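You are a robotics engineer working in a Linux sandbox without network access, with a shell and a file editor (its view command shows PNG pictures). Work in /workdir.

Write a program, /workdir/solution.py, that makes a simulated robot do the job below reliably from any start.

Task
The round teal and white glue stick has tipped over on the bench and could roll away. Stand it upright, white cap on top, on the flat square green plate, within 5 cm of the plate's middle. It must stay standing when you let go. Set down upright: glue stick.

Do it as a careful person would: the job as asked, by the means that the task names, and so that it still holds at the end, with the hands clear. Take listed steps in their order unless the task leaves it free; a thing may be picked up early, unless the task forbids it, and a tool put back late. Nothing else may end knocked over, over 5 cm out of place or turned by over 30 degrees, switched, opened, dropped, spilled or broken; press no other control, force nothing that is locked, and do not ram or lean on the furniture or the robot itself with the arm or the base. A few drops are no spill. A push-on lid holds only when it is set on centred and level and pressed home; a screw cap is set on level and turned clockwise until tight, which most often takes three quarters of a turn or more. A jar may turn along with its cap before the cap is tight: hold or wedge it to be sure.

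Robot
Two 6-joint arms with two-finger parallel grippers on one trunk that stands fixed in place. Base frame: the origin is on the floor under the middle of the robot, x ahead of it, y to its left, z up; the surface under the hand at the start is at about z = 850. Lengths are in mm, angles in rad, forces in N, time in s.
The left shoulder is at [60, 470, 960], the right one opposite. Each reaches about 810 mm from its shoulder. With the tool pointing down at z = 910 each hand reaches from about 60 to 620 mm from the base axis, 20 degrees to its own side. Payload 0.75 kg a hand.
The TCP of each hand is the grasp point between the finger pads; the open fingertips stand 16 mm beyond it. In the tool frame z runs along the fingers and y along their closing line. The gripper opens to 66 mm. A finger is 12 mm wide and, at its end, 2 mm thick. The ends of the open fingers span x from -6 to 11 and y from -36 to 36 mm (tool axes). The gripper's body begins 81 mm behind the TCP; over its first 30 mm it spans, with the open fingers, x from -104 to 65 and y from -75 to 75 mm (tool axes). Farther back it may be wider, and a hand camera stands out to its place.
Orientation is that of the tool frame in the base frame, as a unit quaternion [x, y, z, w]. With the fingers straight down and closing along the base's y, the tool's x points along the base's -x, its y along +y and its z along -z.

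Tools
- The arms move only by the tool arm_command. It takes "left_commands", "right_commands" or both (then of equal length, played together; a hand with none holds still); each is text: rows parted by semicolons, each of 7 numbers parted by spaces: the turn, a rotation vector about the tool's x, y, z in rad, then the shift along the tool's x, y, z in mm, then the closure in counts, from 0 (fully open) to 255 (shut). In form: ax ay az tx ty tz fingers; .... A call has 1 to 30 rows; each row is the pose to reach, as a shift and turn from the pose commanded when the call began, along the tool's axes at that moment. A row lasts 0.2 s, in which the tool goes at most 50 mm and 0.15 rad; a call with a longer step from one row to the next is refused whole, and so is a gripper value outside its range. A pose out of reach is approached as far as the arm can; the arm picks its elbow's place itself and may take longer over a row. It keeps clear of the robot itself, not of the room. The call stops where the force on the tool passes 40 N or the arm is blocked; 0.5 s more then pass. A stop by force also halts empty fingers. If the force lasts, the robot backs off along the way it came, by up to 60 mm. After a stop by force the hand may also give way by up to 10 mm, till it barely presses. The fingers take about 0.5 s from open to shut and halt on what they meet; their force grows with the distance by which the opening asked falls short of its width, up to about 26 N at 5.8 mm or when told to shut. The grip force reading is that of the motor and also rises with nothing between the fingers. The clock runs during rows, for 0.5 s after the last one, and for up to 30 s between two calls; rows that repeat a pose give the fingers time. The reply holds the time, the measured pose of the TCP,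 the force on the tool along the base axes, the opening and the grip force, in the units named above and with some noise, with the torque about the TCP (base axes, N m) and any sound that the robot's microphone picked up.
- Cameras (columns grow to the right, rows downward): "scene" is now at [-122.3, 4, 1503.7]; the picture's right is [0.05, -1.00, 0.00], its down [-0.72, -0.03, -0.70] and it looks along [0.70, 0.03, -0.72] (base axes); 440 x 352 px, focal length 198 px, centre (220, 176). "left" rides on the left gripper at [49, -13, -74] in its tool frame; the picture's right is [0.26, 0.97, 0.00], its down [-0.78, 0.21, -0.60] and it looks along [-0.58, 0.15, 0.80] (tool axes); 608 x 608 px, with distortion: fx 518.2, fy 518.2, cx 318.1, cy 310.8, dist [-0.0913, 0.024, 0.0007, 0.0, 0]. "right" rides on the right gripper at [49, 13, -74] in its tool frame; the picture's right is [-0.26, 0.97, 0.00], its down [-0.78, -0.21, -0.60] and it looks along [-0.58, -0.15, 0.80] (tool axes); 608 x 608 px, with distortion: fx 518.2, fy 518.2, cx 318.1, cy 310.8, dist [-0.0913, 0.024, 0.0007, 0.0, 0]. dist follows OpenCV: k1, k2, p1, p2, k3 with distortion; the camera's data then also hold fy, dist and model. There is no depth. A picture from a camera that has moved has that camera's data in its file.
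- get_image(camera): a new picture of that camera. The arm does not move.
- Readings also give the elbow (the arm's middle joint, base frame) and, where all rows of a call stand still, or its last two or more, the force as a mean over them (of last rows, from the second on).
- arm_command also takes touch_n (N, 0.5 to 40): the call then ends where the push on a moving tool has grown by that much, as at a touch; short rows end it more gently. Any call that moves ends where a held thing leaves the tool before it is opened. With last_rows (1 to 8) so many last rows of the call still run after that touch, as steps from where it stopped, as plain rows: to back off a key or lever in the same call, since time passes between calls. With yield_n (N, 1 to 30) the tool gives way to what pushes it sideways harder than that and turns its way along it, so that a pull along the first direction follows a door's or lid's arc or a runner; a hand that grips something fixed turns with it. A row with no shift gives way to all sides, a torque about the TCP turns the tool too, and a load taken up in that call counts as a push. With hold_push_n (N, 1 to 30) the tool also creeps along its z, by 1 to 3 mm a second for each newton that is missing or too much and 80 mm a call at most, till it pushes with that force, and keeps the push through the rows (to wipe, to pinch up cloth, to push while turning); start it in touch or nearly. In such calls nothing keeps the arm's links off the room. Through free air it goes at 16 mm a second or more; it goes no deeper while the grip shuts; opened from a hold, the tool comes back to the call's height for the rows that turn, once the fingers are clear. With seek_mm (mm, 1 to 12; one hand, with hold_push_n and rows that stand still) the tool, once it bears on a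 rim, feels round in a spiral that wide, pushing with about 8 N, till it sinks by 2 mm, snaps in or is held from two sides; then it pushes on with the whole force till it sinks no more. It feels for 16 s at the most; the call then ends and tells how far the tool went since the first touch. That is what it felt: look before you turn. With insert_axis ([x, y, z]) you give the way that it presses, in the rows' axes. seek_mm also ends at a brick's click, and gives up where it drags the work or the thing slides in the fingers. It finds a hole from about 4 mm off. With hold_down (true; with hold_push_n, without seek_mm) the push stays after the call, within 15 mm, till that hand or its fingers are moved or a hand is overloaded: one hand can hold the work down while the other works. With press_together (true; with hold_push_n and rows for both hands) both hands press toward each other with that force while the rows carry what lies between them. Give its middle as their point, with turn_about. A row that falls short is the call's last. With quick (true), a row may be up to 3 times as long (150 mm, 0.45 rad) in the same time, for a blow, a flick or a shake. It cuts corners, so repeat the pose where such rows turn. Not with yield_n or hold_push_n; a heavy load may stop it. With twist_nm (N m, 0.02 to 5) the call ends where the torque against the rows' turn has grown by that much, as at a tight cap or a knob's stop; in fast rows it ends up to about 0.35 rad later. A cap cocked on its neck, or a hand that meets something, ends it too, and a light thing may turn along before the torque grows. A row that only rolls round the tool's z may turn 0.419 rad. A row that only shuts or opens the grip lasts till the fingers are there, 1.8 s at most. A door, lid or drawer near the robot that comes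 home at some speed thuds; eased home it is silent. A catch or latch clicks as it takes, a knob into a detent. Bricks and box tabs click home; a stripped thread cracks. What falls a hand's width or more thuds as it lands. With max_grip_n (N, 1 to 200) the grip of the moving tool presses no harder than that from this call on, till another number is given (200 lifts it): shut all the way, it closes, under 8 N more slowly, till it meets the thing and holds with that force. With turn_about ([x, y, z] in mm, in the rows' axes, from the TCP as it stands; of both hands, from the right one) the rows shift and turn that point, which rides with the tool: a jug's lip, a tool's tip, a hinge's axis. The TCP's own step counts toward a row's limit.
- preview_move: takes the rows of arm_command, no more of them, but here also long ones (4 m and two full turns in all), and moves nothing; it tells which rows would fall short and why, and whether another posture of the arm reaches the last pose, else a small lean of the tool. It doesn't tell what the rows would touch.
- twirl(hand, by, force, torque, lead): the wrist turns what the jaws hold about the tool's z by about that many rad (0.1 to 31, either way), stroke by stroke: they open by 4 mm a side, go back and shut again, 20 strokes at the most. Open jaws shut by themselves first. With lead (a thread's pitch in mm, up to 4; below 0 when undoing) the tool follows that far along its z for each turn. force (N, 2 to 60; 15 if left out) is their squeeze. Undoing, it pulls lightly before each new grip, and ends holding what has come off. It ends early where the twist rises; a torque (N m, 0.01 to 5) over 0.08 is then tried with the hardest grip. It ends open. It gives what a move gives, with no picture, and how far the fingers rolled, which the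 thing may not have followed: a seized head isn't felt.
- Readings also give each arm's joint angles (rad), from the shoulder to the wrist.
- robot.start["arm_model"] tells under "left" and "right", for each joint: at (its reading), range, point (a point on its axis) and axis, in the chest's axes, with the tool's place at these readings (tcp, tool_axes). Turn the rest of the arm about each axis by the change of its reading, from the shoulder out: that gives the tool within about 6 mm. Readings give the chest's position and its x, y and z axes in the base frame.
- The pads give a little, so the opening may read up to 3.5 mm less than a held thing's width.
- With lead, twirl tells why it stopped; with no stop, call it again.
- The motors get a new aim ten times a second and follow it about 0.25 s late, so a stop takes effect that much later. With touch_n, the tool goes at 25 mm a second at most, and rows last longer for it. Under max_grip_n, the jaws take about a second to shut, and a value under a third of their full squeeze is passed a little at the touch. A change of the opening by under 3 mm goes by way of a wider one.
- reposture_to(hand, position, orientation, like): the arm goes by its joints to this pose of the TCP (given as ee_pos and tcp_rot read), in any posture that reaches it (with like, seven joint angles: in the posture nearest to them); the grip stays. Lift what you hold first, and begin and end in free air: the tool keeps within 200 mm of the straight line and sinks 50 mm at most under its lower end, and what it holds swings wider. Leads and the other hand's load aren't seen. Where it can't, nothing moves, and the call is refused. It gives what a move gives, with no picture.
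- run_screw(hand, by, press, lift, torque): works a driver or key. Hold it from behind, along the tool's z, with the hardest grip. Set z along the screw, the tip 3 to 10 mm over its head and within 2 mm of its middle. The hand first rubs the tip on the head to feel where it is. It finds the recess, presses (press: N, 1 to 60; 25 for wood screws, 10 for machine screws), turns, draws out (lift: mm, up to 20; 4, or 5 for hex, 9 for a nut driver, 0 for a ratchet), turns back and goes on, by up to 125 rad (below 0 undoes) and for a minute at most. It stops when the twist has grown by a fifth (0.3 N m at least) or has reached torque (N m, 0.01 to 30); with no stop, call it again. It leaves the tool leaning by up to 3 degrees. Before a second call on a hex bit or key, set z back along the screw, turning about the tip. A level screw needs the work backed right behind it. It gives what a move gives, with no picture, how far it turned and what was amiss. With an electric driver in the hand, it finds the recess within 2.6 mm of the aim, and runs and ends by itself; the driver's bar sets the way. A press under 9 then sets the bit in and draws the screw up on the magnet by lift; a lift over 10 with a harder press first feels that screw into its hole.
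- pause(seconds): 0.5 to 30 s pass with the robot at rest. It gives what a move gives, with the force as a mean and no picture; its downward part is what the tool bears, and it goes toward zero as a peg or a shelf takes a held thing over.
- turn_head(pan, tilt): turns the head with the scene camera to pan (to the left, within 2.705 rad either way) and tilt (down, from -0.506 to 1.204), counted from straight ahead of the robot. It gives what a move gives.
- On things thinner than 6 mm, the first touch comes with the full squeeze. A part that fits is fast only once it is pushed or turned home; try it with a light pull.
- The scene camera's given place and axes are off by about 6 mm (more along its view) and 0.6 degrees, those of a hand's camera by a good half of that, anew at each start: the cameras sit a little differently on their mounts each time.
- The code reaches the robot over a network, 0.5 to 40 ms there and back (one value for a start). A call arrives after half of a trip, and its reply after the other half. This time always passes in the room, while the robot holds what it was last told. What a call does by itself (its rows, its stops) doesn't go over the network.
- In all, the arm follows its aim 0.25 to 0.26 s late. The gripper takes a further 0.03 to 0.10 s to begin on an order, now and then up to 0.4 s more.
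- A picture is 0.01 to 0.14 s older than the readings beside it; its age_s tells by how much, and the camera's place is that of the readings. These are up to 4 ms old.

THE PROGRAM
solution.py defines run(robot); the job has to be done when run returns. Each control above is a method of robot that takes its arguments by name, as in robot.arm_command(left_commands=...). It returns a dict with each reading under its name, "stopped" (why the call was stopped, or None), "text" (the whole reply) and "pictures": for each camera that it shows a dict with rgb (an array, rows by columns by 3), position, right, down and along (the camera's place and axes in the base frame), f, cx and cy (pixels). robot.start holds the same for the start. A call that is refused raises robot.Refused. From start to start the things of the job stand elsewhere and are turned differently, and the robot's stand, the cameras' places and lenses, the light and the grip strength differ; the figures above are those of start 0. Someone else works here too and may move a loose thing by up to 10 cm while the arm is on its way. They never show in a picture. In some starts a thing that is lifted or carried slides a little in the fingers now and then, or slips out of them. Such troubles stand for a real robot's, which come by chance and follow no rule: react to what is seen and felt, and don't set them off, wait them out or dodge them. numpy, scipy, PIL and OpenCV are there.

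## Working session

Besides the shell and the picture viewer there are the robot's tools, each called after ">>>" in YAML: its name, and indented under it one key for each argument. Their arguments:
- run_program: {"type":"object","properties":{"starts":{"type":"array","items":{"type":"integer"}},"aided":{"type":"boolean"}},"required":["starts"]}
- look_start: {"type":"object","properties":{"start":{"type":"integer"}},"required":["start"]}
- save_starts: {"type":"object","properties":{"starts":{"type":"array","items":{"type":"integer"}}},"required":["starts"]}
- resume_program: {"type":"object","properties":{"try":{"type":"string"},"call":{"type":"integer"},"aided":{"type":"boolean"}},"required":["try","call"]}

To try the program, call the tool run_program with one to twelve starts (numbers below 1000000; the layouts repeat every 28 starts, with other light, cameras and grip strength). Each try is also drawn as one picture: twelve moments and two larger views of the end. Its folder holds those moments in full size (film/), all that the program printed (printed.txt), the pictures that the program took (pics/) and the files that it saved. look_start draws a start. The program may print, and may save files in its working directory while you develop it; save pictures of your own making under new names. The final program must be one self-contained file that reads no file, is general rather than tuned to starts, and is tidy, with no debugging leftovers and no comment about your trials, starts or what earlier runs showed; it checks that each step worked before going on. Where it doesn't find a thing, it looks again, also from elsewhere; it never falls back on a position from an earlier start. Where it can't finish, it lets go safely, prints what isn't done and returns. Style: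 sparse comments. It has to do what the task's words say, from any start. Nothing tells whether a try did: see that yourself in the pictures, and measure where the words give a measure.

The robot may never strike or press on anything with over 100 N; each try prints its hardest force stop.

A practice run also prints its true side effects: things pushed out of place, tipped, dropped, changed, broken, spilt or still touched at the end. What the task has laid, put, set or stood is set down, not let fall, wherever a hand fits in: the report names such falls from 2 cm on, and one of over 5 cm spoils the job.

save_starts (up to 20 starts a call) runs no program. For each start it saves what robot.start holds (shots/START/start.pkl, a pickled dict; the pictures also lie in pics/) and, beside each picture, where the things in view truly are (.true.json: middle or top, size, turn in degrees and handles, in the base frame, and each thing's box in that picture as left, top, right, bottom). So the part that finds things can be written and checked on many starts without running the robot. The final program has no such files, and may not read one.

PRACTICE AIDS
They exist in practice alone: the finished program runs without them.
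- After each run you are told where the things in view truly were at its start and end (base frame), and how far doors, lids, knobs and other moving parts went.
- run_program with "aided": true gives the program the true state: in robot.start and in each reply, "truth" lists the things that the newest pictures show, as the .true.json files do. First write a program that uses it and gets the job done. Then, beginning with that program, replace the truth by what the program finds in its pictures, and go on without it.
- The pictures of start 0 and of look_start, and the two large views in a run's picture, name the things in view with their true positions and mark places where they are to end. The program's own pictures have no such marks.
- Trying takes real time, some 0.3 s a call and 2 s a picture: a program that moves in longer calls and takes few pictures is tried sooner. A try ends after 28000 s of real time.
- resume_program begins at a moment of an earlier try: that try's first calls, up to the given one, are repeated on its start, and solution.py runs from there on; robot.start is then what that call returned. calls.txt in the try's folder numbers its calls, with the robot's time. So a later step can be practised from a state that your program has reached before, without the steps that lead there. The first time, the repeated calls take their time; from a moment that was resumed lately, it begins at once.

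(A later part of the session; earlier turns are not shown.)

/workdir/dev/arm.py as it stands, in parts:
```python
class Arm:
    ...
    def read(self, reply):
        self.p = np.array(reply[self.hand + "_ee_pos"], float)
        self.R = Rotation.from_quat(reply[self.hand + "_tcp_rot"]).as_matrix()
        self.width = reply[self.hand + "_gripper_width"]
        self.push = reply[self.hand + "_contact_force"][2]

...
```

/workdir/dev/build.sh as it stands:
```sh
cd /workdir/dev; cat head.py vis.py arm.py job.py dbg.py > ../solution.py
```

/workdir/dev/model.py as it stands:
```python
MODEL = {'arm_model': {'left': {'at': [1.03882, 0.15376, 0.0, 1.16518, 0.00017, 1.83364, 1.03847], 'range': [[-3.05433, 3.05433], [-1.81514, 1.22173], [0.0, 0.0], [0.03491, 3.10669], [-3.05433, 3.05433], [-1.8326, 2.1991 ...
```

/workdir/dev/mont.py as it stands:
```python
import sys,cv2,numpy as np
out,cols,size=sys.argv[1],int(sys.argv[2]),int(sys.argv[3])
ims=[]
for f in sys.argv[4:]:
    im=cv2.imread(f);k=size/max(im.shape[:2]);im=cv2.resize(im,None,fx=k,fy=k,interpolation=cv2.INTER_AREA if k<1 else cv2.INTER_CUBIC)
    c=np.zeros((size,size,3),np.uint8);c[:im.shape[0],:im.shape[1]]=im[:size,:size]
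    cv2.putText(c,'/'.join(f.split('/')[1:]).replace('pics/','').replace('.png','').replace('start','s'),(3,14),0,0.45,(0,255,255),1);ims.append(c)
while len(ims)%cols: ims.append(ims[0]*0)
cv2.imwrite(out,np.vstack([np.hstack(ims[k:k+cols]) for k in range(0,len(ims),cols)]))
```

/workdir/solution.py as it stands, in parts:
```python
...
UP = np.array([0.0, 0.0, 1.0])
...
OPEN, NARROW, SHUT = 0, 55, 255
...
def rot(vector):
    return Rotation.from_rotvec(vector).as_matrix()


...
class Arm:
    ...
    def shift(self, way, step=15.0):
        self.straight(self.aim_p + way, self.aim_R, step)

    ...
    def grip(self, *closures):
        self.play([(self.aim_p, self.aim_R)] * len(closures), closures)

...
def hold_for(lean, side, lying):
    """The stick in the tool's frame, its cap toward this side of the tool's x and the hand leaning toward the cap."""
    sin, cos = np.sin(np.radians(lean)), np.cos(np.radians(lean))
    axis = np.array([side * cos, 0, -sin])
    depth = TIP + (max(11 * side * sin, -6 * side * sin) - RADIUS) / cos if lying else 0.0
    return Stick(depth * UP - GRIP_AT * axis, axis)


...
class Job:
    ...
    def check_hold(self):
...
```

```bash
cd /workdir/runs; grep -E "SEEN (held|by12)|SETB|===|PLACE|foot" 020_start6/log.txt | cut -c1-180 | head -60
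```

```text
SEEN by12 [446.8 249.3 861. ] [-0.43  0.9   0.01] y -1.4 z 35.8 s 36.7 lean 25.0 sc 0.83 true [[445.0, 250.0, 863.0], [430.0, 283.0, 863.0], 90]
SEEN by12 [447.1 249.6 861.5] [-0.43  0.9   0.  ] y -0.9 z 5.6 s 50.1 lean 24.9 sc 0.78 true [[445.0, 250.0, 863.0], [430.0, 283.0, 863.0], 90]
SEEN held [438.1 254.7 887. ] [-0.44  0.89  0.11] y -0.0 z 12.3 s 44.8 lean 28.8 sc 0.59 true [[438.0, 253.0, 894.0], [423.0, 286.0, 895.0], 88]
SEEN held [447.5 250.7 901.3] [-0.43  0.9  -0.08] y 0.2 z 14.9 s 43.4 lean 24.0 sc 0.53 true [[447.0, 249.0, 911.0], [432.0, 282.0, 908.0], 94]
foot [471.9 203.7 854.9] target [467.2 207.7 861.3]
=== SETUP DONE
SEEN by12 [453.3 243.3 859.8] [-0.44  0.9   0.  ] y -2.3 z 36.6 s 36.0 lean 25.2 sc 0.87 true [[452.0, 244.0, 863.0], [436.0, 277.0, 863.0], 90]
SEEN by12 [453.6 243.1 861.8] [-0.44  0.9  -0.  ] y 0.3 z 5.4 s 51.4 lean 24.8 sc 0.78 true [[452.0, 244.0, 863.0], [436.0, 277.0, 863.0], 90]
SEEN held [447.3 246.1 891.3] [-0.44  0.9   0.03] y -0.3 z 5.9 s 50.6 lean 24.5 sc 0.69 true [[446.0, 247.0, 893.0], [430.0, 280.0, 894.0], 88]
PLACE [ 371.4 -154.1  852. ] [0. 0. 1.] [ 0.7 -0.7  0. ] plate [ 376.3 -150.4  852. ] [-4.9 -3.7 -0. ]
SEEN held [456.5 240.3 985.8] [-0.35  0.93  0.03] y 0.3 z 16.6 s 42.4 lean 23.5 sc 0.58 true [[457.0, 237.0, 997.0], [444.0, 271.0, 999.0], 87]
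SETBACK the glue stick slid toward the fingertips
SEEN held [453.2 241.6 906. ] [-0.44  0.89  0.11] y -0.2 z 14.3 s 44.0 lean 29.9 sc 0.52 true [[453.0, 240.0, 914.0], [437.0, 273.0, 915.0], 89]
foot [479.  200.2 854.7] target [474.2 201.4 862. ]
SEEN by12 [458.3 239.4 860.7] [-0.45  0.89  0.01] y -2.3 z 37.5 s 36.5 lean 24.6 sc 0.86 true [[457.0, 240.0, 862.0], [441.0, 273.0, 863.0], 90]
SEEN by12 [458.9 239.3 861.5] [-0.45  0.89  0.  ] y 1.4 z 5.9 s 51.8 lean 25.1 sc 0.77 true [[457.0, 240.0, 862.0], [441.0, 273.0, 863.0], 90]
SEEN held [453.4 242.4 890.4] [-0.45  0.89  0.02] y -0.2 z 6.0 s 51.2 lean 24.5 sc 0.62 true [[452.0, 244.0, 892.0], [436.0, 276.0, 893.0], 88]
PLACE [ 372.  -154.1  852. ] [0. 0. 1.] [ 0.7 -0.7  0. ] plate [ 377.1 -150.4  852. ] [-5.2 -3.8 -0. ]
SEEN held [464.6 234.9 997.8] [-0.36  0.93  0.04] y -0.4 z 5.7 s 50.9 lean 24.8 sc 0.61 true [[463.0, 236.0, 999.0], [450.0, 270.0, 1001.0], 87]
SEEN held [487.9 188.  997.5] [-0.05  0.95  0.31] y 0.1 z 14.5 s 44.2 lean 30.3 sc 0.55 true [[484.0, 184.0, 1005.0], [484.0, 220.0, 1013.0], 77]
SETBACK the glue stick slid toward the fingertips
SEEN held [459.  240.4 900.2] [-0.46  0.88 -0.12] y 0.1 z 16.8 s 42.6 lean 23.6 sc 0.56 true [[459.0, 239.0, 911.0], [442.0, 271.0, 908.0], 96]
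foot [481.6 197.8 851.6] target [479.9 197.9 861.4]
SEEN by12 [462.3 235.4 860.1] [-0.46  0.89  0.01] y -1.7 z 37.2 s 36.2 lean 25.2 sc 0.84 true [[461.0, 236.0, 862.0], [444.0, 269.0, 863.0], 90]
SEEN by12 [462.5 235.5 861.7] [-0.46  0.89  0.  ] y -1.0 z 5.6 s 52.2 lean 24.6 sc 0.76 true [[461.0, 236.0, 862.0], [444.0, 269.0, 863.0], 90]
SEEN held [453.8 241.3 883.1] [-0.43  0.89  0.14] y 0.1 z 16.1 s 42.9 lean 30.6 sc 0.50 true [[455.0, 239.0, 893.0], [439.0, 271.0, 894.0], 89]
SETBACK the glue stick slid toward the fingertips
SEEN held [462.5 235.6 899.7] [-0.45  0.88 -0.13] y -0.2 z 19.6 s 40.7 lean 23.1 sc 0.56 true [[463.0, 233.0, 914.0], [446.0, 266.0, 909.0], 97]
foot [490.6 192.8 851.1] target [483.7 194.1 861.6]
SEEN by12 [470.6 229.1 860.3] [-0.46  0.89  0.01] y -1.8 z 36.8 s 37.9 lean 25.3 sc 0.84 true [[469.0, 230.0, 862.0], [452.0, 263.0, 863.0], 90]
SEEN by12 [470.8 229.3 861.4] [-0.46  0.89  0.  ] y -1.2 z 5.7 s 51.0 lean 25.0 sc 0.80 true [[469.0, 230.0, 862.0], [452.0, 263.0, 863.0], 90]
SEEN held [458.9 236.  876.9] [-0.47  0.88  0.02] y -0.0 z 20.2 s 39.6 lean 24.0 sc 0.54 true [[460.0, 233.0, 891.0], [443.0, 265.0, 892.0], 89]
SETBACK the glue stick slid toward the fingertips
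SEEN held [475.9 224.  920.9] [-0.46  0.89  0.  ] y -0.2 z 5.7 s 50.2 lean 24.1 sc 0.70 true [[475.0, 225.0, 922.0], [458.0, 257.0, 922.0], 90]
foot [495.6 183.8 864.1] target [492.4 188.1 861.4]
SEEN by12 [472.9 224.3 860.3] [-0.47  0.88  0.  ] y -3.4 z 37.6 s 34.8 lean 25.3 sc 0.83 true [[472.0, 225.0, 863.0], [455.0, 257.0, 863.0], 90]
SEEN by12 [473.4 224.1 862.2] [-0.47  0.88 -0.01] y 1.0 z 5.2 s 52.2 lean 24.8 sc 0.78 true [[472.0, 225.0, 863.0], [455.0, 257.0, 863.0], 90]
SEEN held [465.9 231.5 880.7] [-0.46  0.89  0.03] y -0.3 z 16.1 s 44.2 lean 24.8 sc 0.59 true [[466.0, 229.0, 891.0], [450.0, 261.0, 892.0], 89]
SETBACK the glue stick slid toward the fingertips
SEEN held [474.8 221.9 910.1] [-0.47  0.88  0.08] y 0.2 z 14.4 s 45.2 lean 29.9 sc 0.50 true [[475.0, 220.0, 919.0], [458.0, 252.0, 918.0], 91]
foot [495.7 181.5 891.4] target [495.1 183.  862.6]
SEEN by12 [476.  211.8 860.8] [-0.48  0.88  0.  ] y -2.8 z 37.0 s 36.1 lean 25.1 sc 0.88 true [[474.0, 213.0, 863.0], [457.0, 245.0, 863.0], 90]
SEEN by12 [476.2 212.1 861.9] [-0.48  0.88 -0.  ] y 0.1 z 5.6 s 50.8 lean 24.9 sc 0.83 true [[474.0, 213.0, 863.0], [457.0, 245.0, 863.0], 90]
SEEN held [470.2 215.9 889. ] [-0.47  0.88  0.03] y -0.4 z 5.7 s 50.6 lean 24.4 sc 0.78 true [[468.0, 217.0, 890.0], [452.0, 249.0, 891.0], 88]
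PLACE [ 370.4 -152.8  852. ] [0. 0. 1.] [ 0.7 -0.7  0. ] plate [ 376.4 -149.9  852. ] [-6.  -2.9 -0. ]
SEEN held [477.9 206.1 995.1] [-0.38  0.92  0.05] y -0.1 z 6.0 s 49.8 lean 24.6 sc 0.73 true [[477.0, 207.0, 997.0], [463.0, 240.0, 998.0], 87]
SEEN held [ 491.9  157.1 1003.3] [-0.03  0.98  0.2 ] y 0.1 z 6.0 s 50.1 lean 24.6 sc 0.77 true [[491.0, 157.0, 1005.0], [490.0, 193.0, 1012.0], 78]
SEEN held [ 496.5   94.9 1000.9] [0.26 0.86 0.45] y -0.3 z 5.7 s 50.5 lean 24.7 sc 0.80 true [[496.0, 95.0, 1003.0], [505.0, 126.0, 1019.0], 63]
SEEN held [ 483.5   20.7 1001.4] [0.39 0.6  0.7 ] y 0.2 z 5.6 s 50.8 lean 24.5 sc 0.86 true [[482.0, 20.0, 1003.0], [496.0, 42.0, 1029.0], 45]
SEEN held [ 447.1  -58.3 1005.3] [0.31 0.29 0.91] y -0.1 z 5.9 s 51.0 lean 24.9 sc 0.86 true [[445.0, -59.0, 1007.0], [456.0, -49.0, 1040.0], 25]
SEEN held [ 385.1 -136.4 1004.5] [0.06 0.02 1.  ] y 0.0 z 5.0 s 51.1 lean 24.4 sc 0.87 true [[382.0, -138.0, 1006.0], [384.0, -137.0, 1042.0], 3]
SEEN held [ 374.3 -154.2  964.6] [-0.    0.01  1.  ] y -0.1 z 5.0 s 51.5 lean 24.2 sc 0.85 true [[371.0, -155.0, 966.0], [371.0, -155.0, 1002.0], 1]
SEEN held [ 370.5 -153.2  940.5] [-0. -0.  1.] y 0.0 z 5.5 s 51.4 lean 24.3 sc 0.86 true [[367.0, -154.0, 942.0], [367.0, -155.0, 978.0], 1]
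foot [ 369.7 -155.5  850.5] target [ 370.4 -152.8  852. ]
```

```bash
cd /workdir/runs; awk '$2>68 && $2<79' 020_start4/calls.txt; ls 020_start4/pics | grep png | tr '\n' ' ' | cut -c1-600; echo; sed -e 's/ q \[.*\] / /' 020_start10/log.txt | cut -c1-200 | grep -vE "^   t .*w (52|23)\.[0-9] +\[\]" | head -50
```

```text
64 68.4 s arm_command
65 69.2 s arm_command
66 69.9 s arm_command
67 70.6 s arm_command
68 71.3 s arm_command
69 71.3 s get_image
70 74.0 s arm_command
71 75.3 s arm_command
72 75.3 s get_image
73 77.2 s arm_command
74 77.2 s get_image
000_left.png 000_right.png 000_scene.png 005_scene.png 007_left.png 010_left.png 012_left.png 023_left.png 027_left.png 030_left.png 062_scene.png 064_left.png 067_left.png 069_left.png 080_left.png 084_left.png 086_left.png 089_left.png 091_left.png 093_left.png 096_left.png 098_left.png 100_left.png 103_left.png 104_scene.png 106_left.png 145_scene.png 147_left.png 151_right.png 154_right.png 156_right.png 158_right.png 164_scene.png 166_left.png 170_left.png 174_left.png 176_left.png 178_left.png 180_left.png 183_right.png 187_left.png 192_scene.png 194_right.png 197_left.png 202_scene.png 

   t 3.0 l [ 332.7  469.  1095. ] err [ 2.6 -1.1 -5.1] [-0.8  0.9 -0.2] F [11.9 -0.6  7.2] w 66.0  []
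   t 5.9 r [ 333.9 -470.2 1096.5] err [ 3.8 -0.3 -3.6] [0.7 1.1 0. ] F [13.9  0.6  9.4] w 66.0  []
   t 11.4 l [ 484.2  230.2 1039.7] err [-1.8  4.8  2.2] [-0.3  0.3 -0.4] F [-13.5   6.1  -4.1] w 66.0  []
SEEN top [474.9 212.2 871.8] [-0.55  0.83 -0.02] y 11.5 z 184.0 s -20.6 lean 23.9 sc 0.95 true [[474.0, 220.0, 863.0], [454.0, 251.0, 863.0], 90]
GRASP left [-0.9  0.  -0.4] [ 0.  0. -1.]
   t 13.5 l [472.8 220.  949.3] err [2.1 1.4 8.2] [-0.5 -0.2  0. ] F [1.3 0.4 5.4] w 66.0  []
SEEN hover [477.8 218.4 870.3] [-0.56  0.83 -0.01] y -3.9 z 88.0 s 11.0 lean 26.1 sc 0.95 true [[474.0, 220.0, 863.0], [454.0, 251.0, 863.0], 90]
SEEN by12 [479.5 220.7 870.8] [-0.57  0.82 -0.01] y -5.6 z 38.2 s 34.2 lean 25.8 sc 0.88 true [[474.0, 220.0, 863.0], [454.0, 251.0, 863.0], 90]
TOUCH 2 4.6 23.6/6.2 20.2/5.9 18.3/5.8 15.4/6.5 13.5/6.1 10.8/6.6 8.2/6.7 5.5/5.4 2.7/5.7 0.4/5.3 0.2/10.6 0.0/13.7
SEEN by12 [481.1 222.3 870.9] [-0.57  0.82 -0.01] y -2.1 z -3.0 s 54.7 lean 24.9 sc 0.85 true [[474.0, 220.0, 863.0], [454.0, 251.0, 863.0], 90]
SEEN held [476.  224.4 899.7] [-0.56  0.83  0.03] y -2.8 z -3.2 s 54.8 lean 24.8 sc 0.73 true [[469.0, 223.0, 892.0], [450.0, 254.0, 893.0], 88]
PLACE [442.1 255.8 862.5] [ 0.8 -0.6  0. ] [ 0.  0. -1.] plate [ 461.4 -139.9  852. ] [0. 0. 0.]
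SEEN held [ 482.5  221.8 1009.7] [-0.45  0.89  0.04] y -2.8 z -3.6 s 55.1 lean 24.7 sc 0.78 true [[478.0, 223.0, 1001.0], [462.0, 256.0, 1004.0], 86]
SEEN held [ 490.5  212.3 1015. ] [0.02 0.98 0.19] y -2.6 z -3.3 s 55.2 lean 24.7 sc 0.83 true [[489.0, 217.0, 1007.0], [490.0, 252.0, 1015.0], 77]
SEEN held [ 494.6  208.5 1012.1] [0.49 0.82 0.3 ] y -2.8 z -3.4 s 55.3 lean 24.6 sc 0.72 true [[497.0, 214.0, 1005.0], [514.0, 243.0, 1018.0], 70]
SEEN held [ 493.5  211.3 1011.8] [0.84 0.44 0.33] y -2.6 z -3.5 s 55.2 lean 24.8 sc 0.62 true [[498.0, 215.0, 1006.0], [528.0, 231.0, 1019.0], 69]
SEEN held [ 487.9  218.7 1012.4] [ 0.97 -0.04  0.23] y -2.7 z -3.2 s 55.0 lean 25.0 sc 0.74 true [[494.0, 219.0, 1006.0], [529.0, 218.0, 1015.0], 75]
SEEN held [ 481.7  223.9 1012.1] [ 0.94 -0.31  0.15] y -2.9 z -3.1 s 54.8 lean 24.9 sc 0.79 true [[487.0, 223.0, 1006.0], [522.0, 212.0, 1011.0], 81]
SEEN held [ 480.   225.2 1007.4] [ 0.93 -0.36  0.12] y -2.5 z -3.6 s 54.9 lean 24.8 sc 0.78 true [[486.0, 223.0, 1000.0], [519.0, 211.0, 1005.0], 82]
SEEN held [491.6 228.6 910.3] [ 0.77 -0.64  0.  ] y -2.8 z -3.3 s 54.7 lean 24.9 sc 0.79 true [[497.0, 226.0, 903.0], [525.0, 202.0, 903.0], 90]
TOUCH 5 10.6 4.3/0.8 1.9/1.6 1.5/0.4 1.4/0.1 0.8/2.3 0.1/5.5 0.0/4.7
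foot [448.4 252.6 872.1] target [442.1 255.8 862.5]
   t 55.7 l [490.9 220.2 869.6] err [23.   0.9 82.1] [ 0.6 -8.2 18.4] F [-6.8  5.1 -1.9] w 66.0  []
   t 57.1 l [499.9 213.2 907. ] err [10.8 12.2 60.9] [-0.  -8.6 18.8] F [-9.5  6.4  1.1] w 66.0  []
=== SETUP DONE
   t 57.9 l [496.7 214.1 913.7] err [ 166.6 -256.  -186.4] [  8.8  24.3 -39.4] F [-5.2  3.4  0.6] w 66.0  []
survey [ 461.4 -140.   852. ] [(array([497.9, 230.5, 862.5]), array([ 0.8, -0.6,  0. ]), np.float64(0.74)), (array([499.4, 228.2, 862.5]), array([ 0.8, -0.6,  0. ]), np.float64(0.74))]
   t 60.2 l [496.2 213.3 904.8] err [  -1.7  -17.2 -132.7] [ 0.9  0.5 76.6] F [-3.6  2.1 -4. ] w 66.0  []
SEEN top [483.5 222.5 870.1] [ 0.75 -0.66  0.01] y -1.1 z 38.6 s 45.2 lean 26.4 sc 0.89 true [[489.0, 221.0, 863.0], [517.0, 197.0, 863.0], 90]
GRASP left [-0.9  0.  -0.3] [ 0.  0. -1.]
   t 64.1 l [498.  201.4 872.6] err [  9.2 -16.5 -67.1] [-0.9 -1.3 48. ] F [-20.4  10.1  -1.4] w 66.0 stopped in row 9 (left hand): the force on the tool passed its limit at 40  []
SETBACK the left arm was stopped (stopped in row 9 (left hand): the force on the tool passed its limit at 40 N (the readings are from after the stop); the commanded pose is now the measured one)
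   t 64.8 l [498.  201.5 872.7] err [0.  0.1 0.1] [0. 0. 0.] F [-1.1  1.6  1.8] w 66.0  []
   t 66.5 l [511.3 202.1 922.4] err [-1.2 -1.4  2. ] [-0.2 -0.3 -0.6] F [-26.6  13.6  -4.6] w 66.0  []
   t 67.5 l [510.7 203.1 972.9] err [ 180.6 -267.  -127.2] [-1.6 16.8  6.1] F [-10.2   3.8  -0.8] w 66.0  []
survey [ 461.6 -140.4  852. ] [(array([492.9, 220.4, 862.5]), array([ 0.9, -0.5,  0. ]), np.float64(0.86)), (array([495.3, 219.5, 862.5]), array([ 0.9, -0.5,  0. ]), np.float64(0.85))]
   t 69.9 l [511.  203.3 972.9] err [ 18.1 -17.1 -64.6] [ -8.2  -5.5 115.7] F [-8.7  3.6  0.1] w 66.0  []
SEEN top [477.  208.7 870.8] [ 0.84 -0.55  0.  ] y 7.9 z 106.6 s 49.8 lean 16.5 sc 0.95 true [[485.0, 213.0, 863.0], [516.0, 193.0, 863.0], 90]
GRASP left [-0.9  0.  -0.3] [ 0.  0. -1.]
   t 73.4 l [541.9 199.6 873.7] err [ 59.   -5.2 -66.7] [ -7.4  -4.8 115. ] F [14.2 -6.5  4.6] w 66.0  []
SEEN hover None [[481.0, 191.0, 862.0], [512.0, 164.0, 863.0], 90]
SETBACK the glue stick is not under the hand
   t 75.1 l [541.9 199.8 873.7] err [ 59.   -5.  -66.7] [ -7.4  -4.8 115.3] F [13.1 -5.8  3.5] w 66.0  []
   t 76.8 l [525.  191.5 906.4] err [ 46.1 -29.2 -81.2] [ -6.5  -4.7 115.6] F [15.8 -7.4 -3.5] w 66.0  []
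   t 79.7 l [ 351.6  -15.9 1024.3] err [  21.5 -486.   -75.8] [-10.1  -4.3 111.6] F [-7.2 13.9 -3.3] w 66.0  []
survey [ 459.9 -141.1  852. ] [(array([464.9, 151. , 862.5]), array([ 0.8, -0.6,  0. ]), np.float64(0.84)), (array([466.2, 152.3, 862.5]), array([ 0.8, -0.6,  0. ]), np.float64(0.84))]
   t 84.5 l [ 499.9  191.1 1010. ] err [ 35.   40.1 -27.5] [-17.2 -14.  144.5] F [-9.3  5.7 -2. ] w 66.0  []
SEEN top None [[447.0, 154.0, 863.0], [483.0, 123.0, 863.0], 90]
   t 88.8 l [498.8 234.4 982.5] err [-20.3 129.1 -49.4] [24.   5.3 57.9] F [ 19.6 -13.9   2.7] w 66.0  []
   t 89.5 l [498.7 234.4 982.7] err [-29.4 133.4 -54.8] [34.9  6.4 28.6] F [ 8.9 -6.3 -3.1] w 66.0  []
```

```bash
cd /workdir/runs; grep -E "^   t" 020_start10/log.txt | sed -n '21,62p' | sed -e 's/F \[[^]]*\]//' | cut -c1-150; python -c "
exec(open('/workdir/dev/model.py').read()); print(MODEL['arm_model']['left']['range'])"; ls 020_start10
```

```text
   t 30.4 l [469.7 228.6 897.1] err [ -4.3  -0.3 -15.7] [0.2 2.1 0.1]  w 23.6 q [0.44 0.3  1.78 0.32 0.74 2.42]  []
   t 32.2 l [ 476.9  227.  1006.6] err [-0.9  1.3 -3.8] [-0.5  0.7  0.5]  w 23.6 q [0.44 0.21 1.52 0.24 1.09 2.4 ]  []
   t 34.0 l [ 488.4  220.1 1013.1] err [-0.6  2.1  2.2] [-0.9  0.3  0.7]  w 23.6 q [0.46 0.34 1.29 0.18 1.32 1.95]  []
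   t 35.7 l [ 496.5  216.7 1011.2] err [0.1 1.6 1. ] [-0.6  0.4  0.4]  w 23.6 q [0.48 0.48 1.05 0.13 1.55 1.49]  []
   t 37.5 l [ 499.2  217.3 1011.2] err [0.5 1.  1.2] [-0.8  0.4  0.5]  w 23.6 q [0.5  0.63 0.8  0.07 1.79 1.01]  []
   t 39.3 l [ 495.6  221.4 1011.5] err [1.3 0.6 1.5] [-0.6  0.3  0.6]  w 23.6 q [0.52 0.8  0.51 0.01 2.06 0.52]  []
   t 40.9 l [ 489.5  224.6 1010.6] err [ 8.2 -2.7  0.6] [-0.2 -5.6 13.2]  w 23.6 q [ 0.53  0.88  0.36 -0.03  2.2   0.23]  []
   t 42.1 l [ 487.7  225.2 1005.2] err [ 2.8  1.5 85.6] [ 0.4 -8.4 19.1]  w 23.6 q [ 0.53  0.88  0.39 -0.03  2.19  0.18]  []
   t 46.0 l [498.6 226.4 907.3] err [16.8  4.4 91.6] [ 0.1 -8.6 19.2]  w 23.6 q [ 0.53  0.99  0.53 -0.07  2.04 -0.18]  []
   t 47.8 l [490.2 220.6 871.5] err [22.3  1.3 79.6] [ 0.7 -7.8 18.4]  w 23.6 q [ 0.55  0.99  0.65 -0.07  1.94 -0.16]  []
   t 48.5 l [490.1 220.4 869.1] err [22.2  1.1 79.7] [ 0.6 -7.8 18.4]  w 23.6 q [ 0.55  0.99  0.66 -0.07  1.93 -0.16]  []
   t 49.2 l [490.4 220.1 868.7] err [22.5  0.8 81.8] [ 0.4 -8.  18.5]  w 23.6 q [ 0.55  0.99  0.66 -0.07  1.93 -0.16]  []
   t 50.0 l [490.7 219.9 868.6] err [22.8  0.6 84.2] [ 0.4 -8.1 18.5]  w 23.6 q [ 0.55  0.99  0.66 -0.07  1.93 -0.16]  []
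   t 50.7 l [492.  219.1 868. ] err [24.1 -0.2 86.1] [ 0.1 -8.4 18.4]  w 23.6 q [ 0.55  0.99  0.66 -0.07  1.92 -0.16]  []
   t 51.4 l [492.6 218.8 867.3] err [24.7 -0.5 87.9] [-0.  -8.6 18.3]  w 23.6 q [ 0.55  0.99  0.66 -0.07  1.92 -0.16]  []
   t 52.1 l [492.7 218.8 867.2] err [24.8 -0.5 90.3] [-0.  -8.6 18.4]  w 23.6 q [ 0.55  0.99  0.66 -0.07  1.92 -0.16]  []
   t 52.8 l [490.6 220.  868.5] err [22.7  0.7 81. ] [ 0.4 -8.  18.5]  w 23.6 q [ 0.55  0.99  0.66 -0.07  1.93 -0.16]  []
   t 55.7 l [490.9 220.2 869.6] err [23.   0.9 82.1] [ 0.6 -8.2 18.4]  w 66.0 q [ 0.55  0.99  0.66 -0.07  1.93 -0.16]  []
   t 57.1 l [499.9 213.2 907. ] err [10.8 12.2 60.9] [-0.  -8.6 18.8]  w 66.0 q [ 0.55  1.13  0.26 -0.07  2.18 -0.18]  []
   t 57.9 l [496.7 214.1 913.7] err [ 166.6 -256.  -186.4] [  8.8  24.3 -39.4]  w 66.0 q [ 0.55  1.13  0.24 -0.08  2.21 -0.18]  []
   t 60.2 l [496.2 213.3 904.8] err [  -1.7  -17.2 -132.7] [ 0.9  0.5 76.6]  w 66.0 q [ 0.56  1.13  0.27 -0.08  2.19 -0.19]  []
   t 64.1 l [498.  201.4 872.6] err [  9.2 -16.5 -67.1] [-0.9 -1.3 48. ]  w 66.0 q [0.48 0.85 0.89 0.17 1.65 0.59] stopped in row 9 (left hand): the f
   t 64.8 l [498.  201.5 872.7] err [0.  0.1 0.1] [0. 0. 0.]  w 66.0 q [0.48 0.85 0.89 0.17 1.65 0.59]  []
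   t 66.5 l [511.3 202.1 922.4] err [-1.2 -1.4  2. ] [-0.2 -0.3 -0.6]  w 66.0 q [0.47 0.89 0.64 0.17 1.85 0.6 ]  []
   t 67.5 l [510.7 203.1 972.9] err [ 180.6 -267.  -127.2] [-1.6 16.8  6.1]  w 66.0 q [0.47 1.   0.27 0.2  2.11 0.66]  []
   t 69.9 l [511.  203.3 972.9] err [ 18.1 -17.1 -64.6] [ -8.2  -5.5 115.7]  w 66.0 q [0.47 1.   0.26 0.2  2.12 0.65]  []
   t 73.4 l [541.9 199.6 873.7] err [ 59.   -5.2 -66.7] [ -7.4  -4.8 115. ]  w 66.0 q [0.42 0.64 1.27 0.3  1.03 1.7 ]  []
   t 75.1 l [541.9 199.8 873.7] err [ 59.   -5.  -66.7] [ -7.4  -4.8 115.3]  w 66.0 q [0.42 0.64 1.28 0.31 1.03 1.7 ]  []
   t 76.8 l [525.  191.5 906.4] err [ 46.1 -29.2 -81.2] [ -6.5  -4.7 115.6]  w 66.0 q [0.45 0.57 1.29 0.28 1.09 1.77]  []
   t 79.7 l [ 351.6  -15.9 1024.3] err [  21.5 -486.   -75.8] [-10.1  -4.3 111.6]  w 66.0 q [ 1.07  0.88  0.3  -0.13  1.86  2.98]  []
   t 84.5 l [ 499.9  191.1 1010. ] err [ 35.   40.1 -27.5] [-17.2 -14.  144.5]  w 66.0 q [0.55 0.93 0.26 0.06 2.12 0.73]  []
   t 88.8 l [498.8 234.4 982.5] err [-20.3 129.1 -49.4] [24.   5.3 57.9]  w 66.0 q [ 0.61  0.57  1.02 -0.29  1.63  3.06]  []
   t 89.5 l [498.7 234.4 982.7] err [-29.4 133.4 -54.8] [34.9  6.4 28.6]  w 66.0 q [ 0.61  0.57  1.02 -0.29  1.63  3.06]  []
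   t 92.4 l [385.5  87.1 923.4] err [  35.5   87.1 -101.6] [33.7  4.8 29.7]  w 66.0 q [0.83 0.75 0.9  0.1  1.72 2.46]  []
   t 94.8 l [411.5 162.6 939.5] err [-37.1  18.9   5.1] [39.2 21.3 -5. ]  w 66.0 q [ 0.8   0.51  1.26 -0.2   1.5   3.05]  []
   t 96.2 l [411.5 163.6 939. ] err [-37.1  19.9   4.6] [39.4 21.2 -4.7]  w 66.0 q [ 0.8   0.51  1.27 -0.2   1.5   3.06]  []
   t 97.9 l [421.8 127.7 983.5] err [-24.3  -4.2   0.6] [38.1 20.  -4.1]  w 66.0 q [ 0.84  0.6   0.96 -0.2   1.69  3.06]  []
   t 99.0 l [ 436.7   98.2 1018.6] err [ 106.6 -371.9  -81.5] [  2.  -16.3 127.6]  w 66.0 q [ 0.85  0.92  0.24 -0.23  2.09  2.99]  []
   t 104.2 l [ 514.9  337.2 1045.4] err [ 48.  185.4   7.9] [ -7.1 -32.4 157.9]  w 66.0 q [ 0.33  0.75  0.5  -0.12  2.19  0.74]  []
   t 108.4 l [ 484.5  373.3 1013. ] err [-63.5 231.5 -14. ] [44.4 -9.  93.9]  w 66.0 q [ 0.48  0.33  1.4  -0.6   1.58  3.06]  []
   t 109.8 l [544.  334.2 971.3] err [194.  334.2 -53.7] [ 44.2 -20.5  89.3]  w 66.0 q [ 0.46  0.6   1.07 -0.5   1.6   3.06]  []
   t 110.5 l [545.9 342.1 968.4] err [ 35.  304.6 -56.6] [48.   4.4 78.2]  w 66.0 q [ 0.45  0.6   1.09 -0.51  1.59  3.06]  []
[[-3.05433, 3.05433], [-1.81514, 1.22173], [0.0, 0.0], [0.03491, 3.10669], [-3.05433, 3.05433], [-1.8326, 2.19911], [-3.05433, 3.05433]]
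calls.txt
film
film.png
log.txt
pics
printed.txt
solution.py
```

View /workdir/runs/020_start10/film.png

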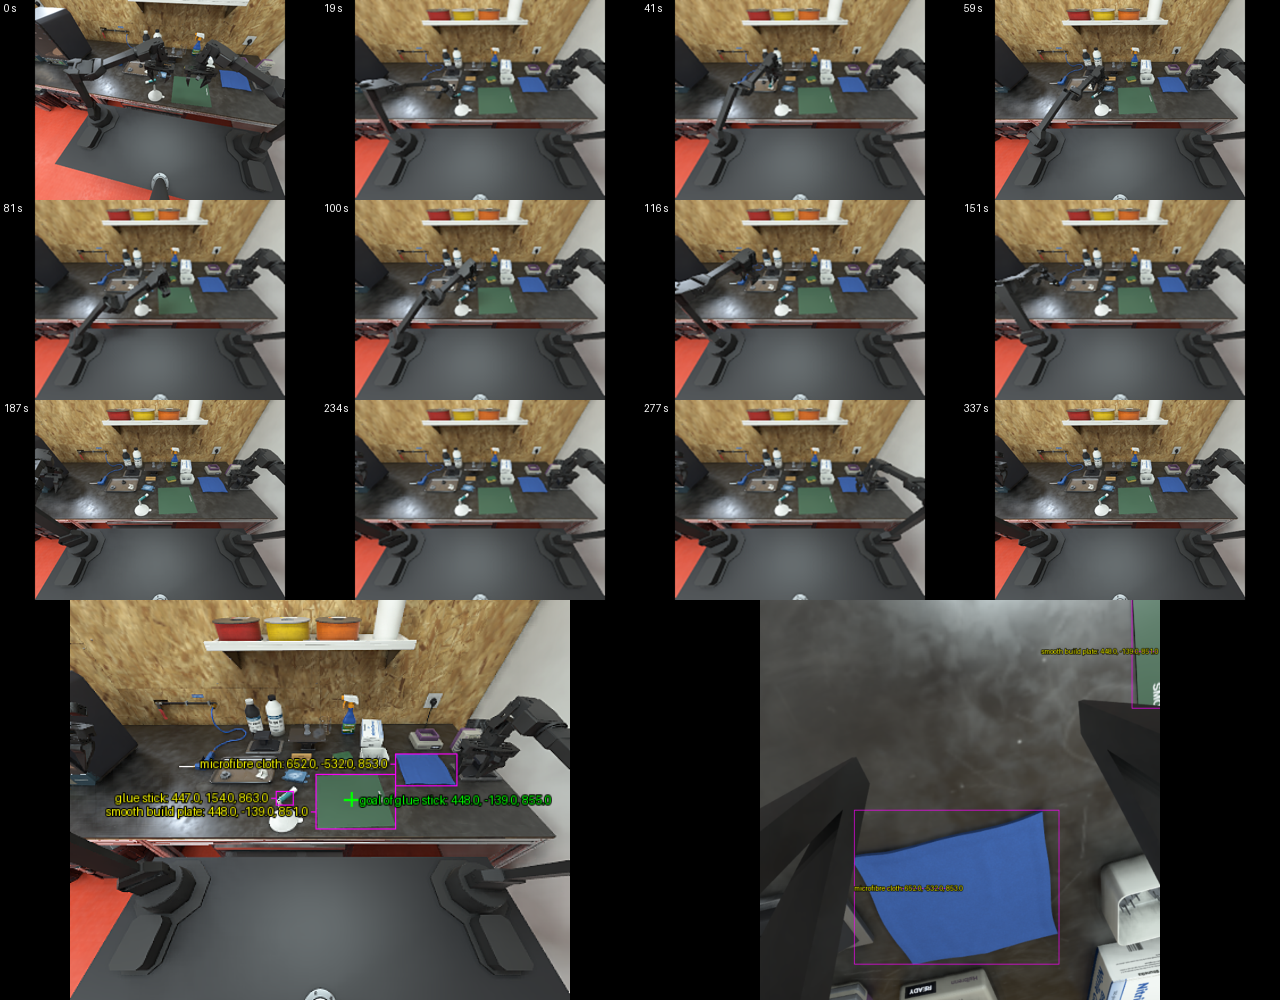

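```bash
cd /workdir; python dev/mont.py dev/m.png 3 500 runs/020_start4/pics/{023,027,030,080,084,086}_left.png
```

```text
(no output)
```

View /workdir/dev/m.png

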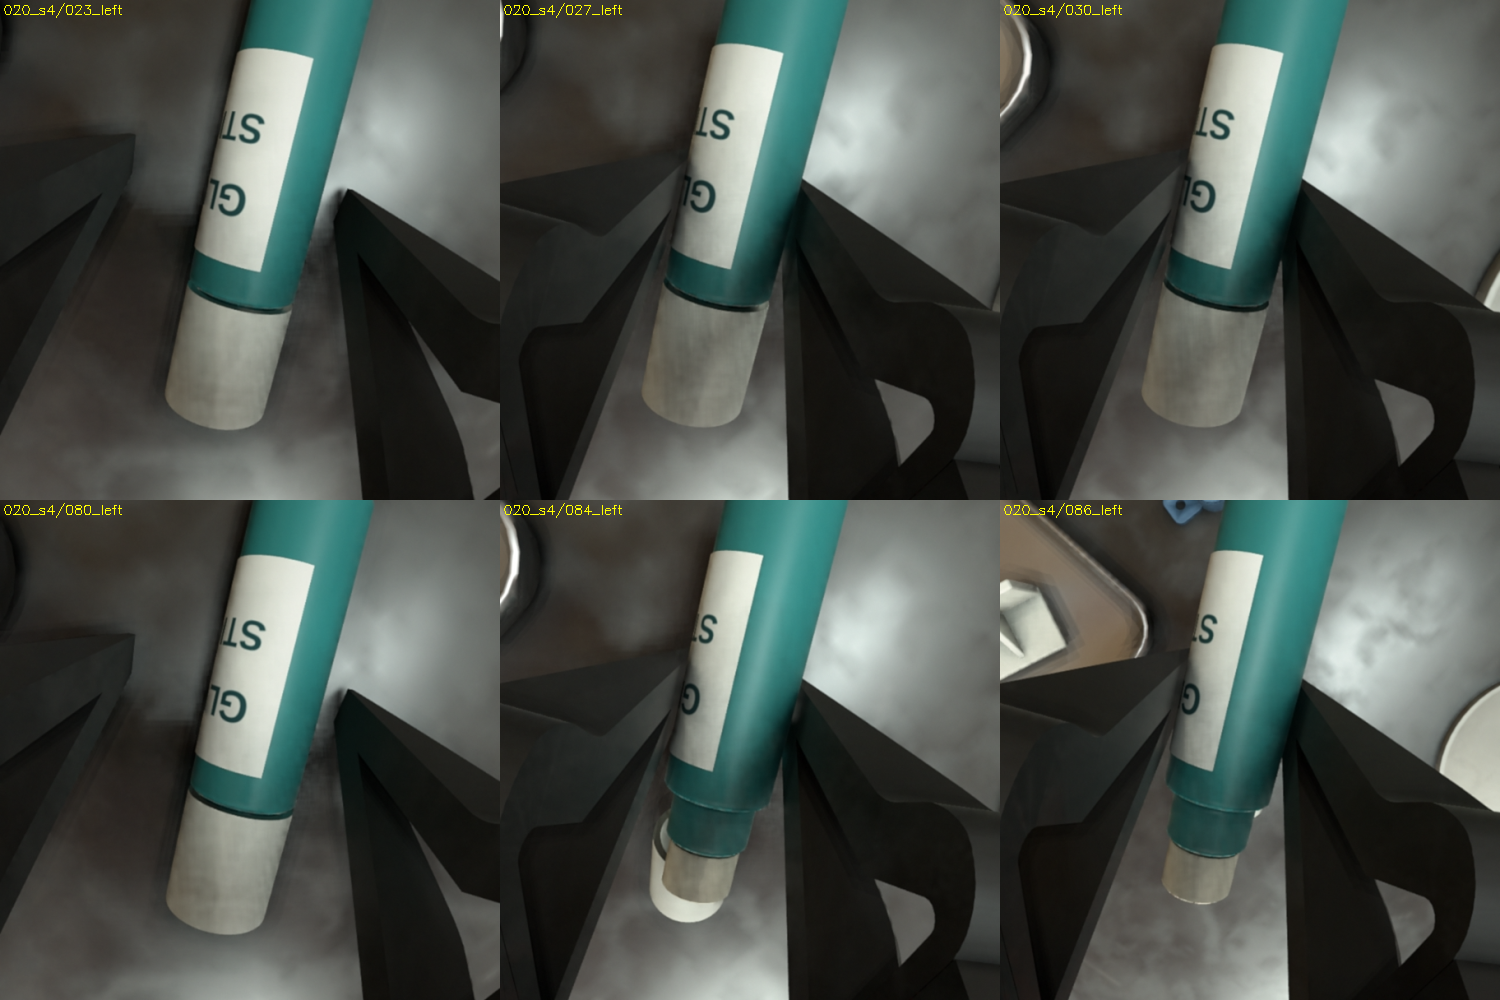

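```bash
cd /workdir/dev; cat > exp8.py <<'E'

class _R(_Spy):
    @property
    def start(s):
        d = dict(MODEL); d.update(s._r.start); return d
def run(robot):
    J = Job(_R(robot)); arm = J.arm; arm.closure = NARROW
    arm.aim_p = arm.p - [0.5, -2.5, 3.9]; arm.aim_R = rot(-np.radians([-1., -0.2, 0.3])) @ arm.R
    J.hold = hold_for(25, -1, True)
    arm.grip(100, 125, 150, 175, SHUT)
    J.check_hold()
    for k in range(4):
        arm.shift(12.5 * UP); J.check_hold()
E
sh build.sh; cat model.py exp8.py >> ../solution.py
```

```text
(no output)
```

>>> resume_program:
  try: "020_start4"
  call: 69
  aided: true

```text
start 4: the program ran to its end; ended at 78 s after 10 calls; force stops 0; side effects: glue is still touched; picture: runs/021_start4/film.png
truly, at the start (base frame, mm): glue stick middle [474.0, 270.0, 863.0], turned 33.0 degrees; smooth build plate middle [442.0, -91.0, 851.0], turned 94.0 degrees; funnel middle [327.0, 188.0, 912.0], turned -89.0 degrees; glue stick cap middle [454.0, 301.0, 863.0], turned 33.0 degrees; cured resin cover middle [580.0, 170.0, 858.0], turned -101.0 degrees; resin bracket middle [595.0, 340.0, 870.0], turned -114.0 degrees
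truly, at the end (base frame, mm): glue stick middle [480.0, 273.0, 892.0], turned 40.0 degrees; smooth build plate middle [442.0, -91.0, 851.0], turned 94.0 degrees; glue stick cap middle [459.0, 303.0, 893.0], turned 40.0 degrees; resin bracket middle [595.0, 340.0, 870.0], turned -114.0 degrees; cured resin cover middle [580.0, 170.0, 858.0], turned -101.0 degrees; funnel middle [327.0, 188.0, 912.0], turned -89.0 degrees; steel drip tray middle [635.0, 430.0, 860.0], turned -90.0 degrees; top drawer unit drawer middle [437.0, 230.0, 650.0], slid to 0.0 (shut 0.0, open 375.0); resin gear middle [595.0, 520.0, 867.0], turned -90.0 degrees; sanding block middle [720.0, 150.0, 865.0], turned -90.0 degrees; second drawer unit drawer middle [437.0, 230.0, 538.0], slid to 0.0 (shut 0.0, open 375.0); clean build platform middle [845.0, 370.0, 895.0], turned -90.0 degrees; used build platform middle [845.0, 120.0, 895.0], turned -90.0 degrees; microfibre cloth middle [652.0, -482.0, 853.0], its own corners [[532.0, -359.0, 853.0], [527.0, -593.0, 854.0], [764.0, -600.0, 853.0], [769.0, -366.0, 853.0]], 100% lying open; printed rook middle [845.0, 120.0, 963.0], turned -90.0 degrees; sponge middle [720.0, -70.0, 866.0]
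truly, parts that move: top drawer unit drawer slides from 0 (shut) to 375 (open) mm: 0 at the start, 0 to 0 on the way, 0 at the end; second drawer unit drawer slides from 0 (shut) to 375 (open) mm: 0 at the start, 0 to 0 on the way, 0 at the end
```

```bash
cd /workdir/runs; sed -e 's/ q \[.*\] / /' 021_start4/log.txt | cut -c1-220; ls 021_start4/pics | grep png
```

```text
   t 73.6 l [482.2 273.1 865.1] err [-1.4 -4.6  3.9] [-1.2 -0.  -0.2] F [-0.2 -1.5  5.9] w 23.7  []
SEEN held [490.1 271.4 856.4] [-0.54  0.84  0.02] y -5.9 z 9.4 s 48.4 lean 24.8 sc 0.68 true [[484.0, 267.0, 863.0], [463.0, 297.0, 863.0], 90]
   t 74.8 l [479.3 275.9 865.1] err [-4.3 -1.8 -8.6] [-0.3  1.   0. ] F [-2.5 -0.5 -5.9] w 23.7  []
SEEN held [487.4 274.3 855.9] [-0.54  0.84  0.02] y -6.2 z 9.8 s 48.4 lean 23.9 sc 0.69 true [[481.0, 270.0, 863.0], [461.0, 300.0, 863.0], 90]
   t 76.0 l [475.9 278.1 869.1] err [ -7.7   0.4 -17.1] [ 0.4  2.2 -0.1] F [-2.2  0.6 -9.7] w 23.7  []
SEEN held [483.6 276.3 860.2] [-0.54  0.84  0.04] y -5.8 z 9.3 s 48.7 lean 23.5 sc 0.67 true [[478.0, 272.0, 866.0], [457.0, 302.0, 867.0], 89]
   t 77.2 l [477.6 278.2 882.3] err [ -6.    0.5 -16.4] [ 0.2  2.1 -0.2] F [ -1.8  -0.1 -10.2] w 23.7  []
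SEEN held [485.1 276.6 873.2] [-0.54  0.84  0.04] y -5.7 z 9.6 s 48.3 lean 23.7 sc 0.70 true [[479.0, 273.0, 880.0], [459.0, 303.0, 880.0], 89]
   t 78.4 l [477.9 278.3 894.7] err [ -5.7   0.6 -16.5] [0.4 2.2 0. ] F [ -1.7   0.9 -11.2] w 23.7  []
SEEN held [485.5 276.8 885.6] [-0.54  0.84  0.04] y -5.9 z 9.5 s 48.3 lean 23.6 sc 0.66 true [[480.0, 273.0, 892.0], [459.0, 303.0, 893.0], 89]
082_left.png
085_left.png
087_left.png
089_left.png
091_left.png
093_left.png
```

```bash
cd /workdir/dev; cat > exp8.py <<'E'

class _R(_Spy):
    @property
    def start(s):
        d = dict(MODEL); d.update(s._r.start); return d
def run(robot):
    print(robot.start['text'][-400:])
    J = Job(_R(robot)); arm = J.arm; arm.closure = SHUT
    arm.aim_p = arm.p - [-1., -4., 3.8]; arm.aim_R = rot(-np.radians([-1., -0.1, -0.1])) @ arm.R
    J.hold = hold_for(25, -1, True)
    J.check_hold()
    arm.shift(50 * UP); J.check_hold()
E
sh build.sh; cat model.py exp8.py >> ../solution.py
```

```text
(no output)
```

>>> resume_program:
  try: "020_start4"
  call: 70
  aided: true

```text
start 4: the program ran to its end; ended at 76 s after 3 calls; force stops 0; side effects: glue/cap came off; glue is still touched; picture: runs/022_start4/film.png
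truly, at the start (base frame, mm): glue stick middle [474.0, 270.0, 863.0], turned 33.0 degrees; smooth build plate middle [442.0, -91.0, 851.0], turned 94.0 degrees; funnel middle [327.0, 188.0, 912.0], turned -89.0 degrees; glue stick cap middle [454.0, 301.0, 863.0], turned 33.0 degrees; cured resin cover middle [580.0, 170.0, 858.0], turned -101.0 degrees; resin bracket middle [595.0, 340.0, 870.0], turned -114.0 degrees
truly, at the end (base frame, mm): glue stick middle [479.0, 271.0, 891.0], turned -155.0 degrees; smooth build plate middle [442.0, -91.0, 851.0], turned 94.0 degrees; glue stick cap middle [459.0, 302.0, 891.0], turned -110.0 degrees; resin bracket middle [595.0, 340.0, 870.0], turned -114.0 degrees; cured resin cover middle [580.0, 170.0, 858.0], turned -101.0 degrees; funnel middle [327.0, 188.0, 912.0], turned -89.0 degrees; steel drip tray middle [635.0, 430.0, 860.0], turned -90.0 degrees; top drawer unit drawer middle [437.0, 230.0, 650.0], slid to 0.0 (shut 0.0, open 375.0); resin gear middle [595.0, 520.0, 867.0], turned -90.0 degrees; sanding block middle [720.0, 150.0, 865.0], turned -90.0 degrees; second drawer unit drawer middle [437.0, 230.0, 538.0], slid to 0.0 (shut 0.0, open 375.0); clean build platform middle [845.0, 370.0, 895.0], turned -90.0 degrees; used build platform middle [845.0, 120.0, 895.0], turned -90.0 degrees; microfibre cloth middle [652.0, -482.0, 853.0], its own corners [[532.0, -359.0, 853.0], [527.0, -593.0, 854.0], [764.0, -600.0, 853.0], [769.0, -366.0, 853.0]], 100% lying open; printed rook middle [845.0, 120.0, 963.0], turned -90.0 degrees; sponge middle [720.0, -70.0, 866.0]
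truly, parts that move: top drawer unit drawer slides from 0 (shut) to 375 (open) mm: 0 at the start, 0 to 0 on the way, 0 at the end; second drawer unit drawer slides from 0 (shut) to 375 (open) mm: 0 at the start, 0 to 0 on the way, 0 at the end
right_ft_torque: [0.01, -0.02, -0.02]
right_gripper_width: 66.0
right_grip_force: 0.1
right_joint angles: [-0.012, -0.283, 0.0, 1.745, 0.017, 1.686, -0.007]
right_elbow: [33.5, -469.2, 1264.8]
left joints allow a turn about the tool's z of: [5.236, -0.873]
chest position: [-0.2, 0.2, 959.8]
chest axes: [[1.0, 0.0, 0.0001], [0.0, 1.0, 0.0001], [-0.0001, -0.0001, 1.0]]
head pan, tilt: [-0.002, 0.85]
```

```bash
cd /workdir/runs; sed -e 's/ q \[.*\] / /' 022_start4/log.txt | cut -c1-220; ls 022_start4/pics | grep png
```

```text
SEEN held [491.  271.8 856.5] [-0.52  0.85  0.02] y -6.4 z 9.3 s 48.8 lean 24.8 sc 0.65 true [[485.0, 268.0, 863.0], [465.0, 298.0, 863.0], 90]
   t 75.8 l [477.3 276.9 893.8] err [ -6.1  -0.7 -17.5] [-0.2  2.2 -0.3] F [ -1.8   0.3 -10. ] w 23.7  []
SEEN held [485.1 275.3 884.3] [-0.52  0.85  0.03] y -6.1 z 10.0 s 48.3 lean 23.3 sc 0.57 true [[479.0, 271.0, 891.0], [459.0, 302.0, 891.0], 89]
085_left.png
087_left.png
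```

```bash
cd /workdir; python dev/mont.py dev/m.png 2 608 runs/020_start4/pics/080_left.png runs/021_start4/pics/085_left.png runs/022_start4/pics/{085,087}_left.png; ls runs/020_start4/pics | grep -E "^08[0-7]"; ls runs/022_start4/pics
```

```text
080_left.json
080_left.png
084_left.json
084_left.png
086_left.json
086_left.png
085_left.json
085_left.png
087_left.json
087_left.png
```

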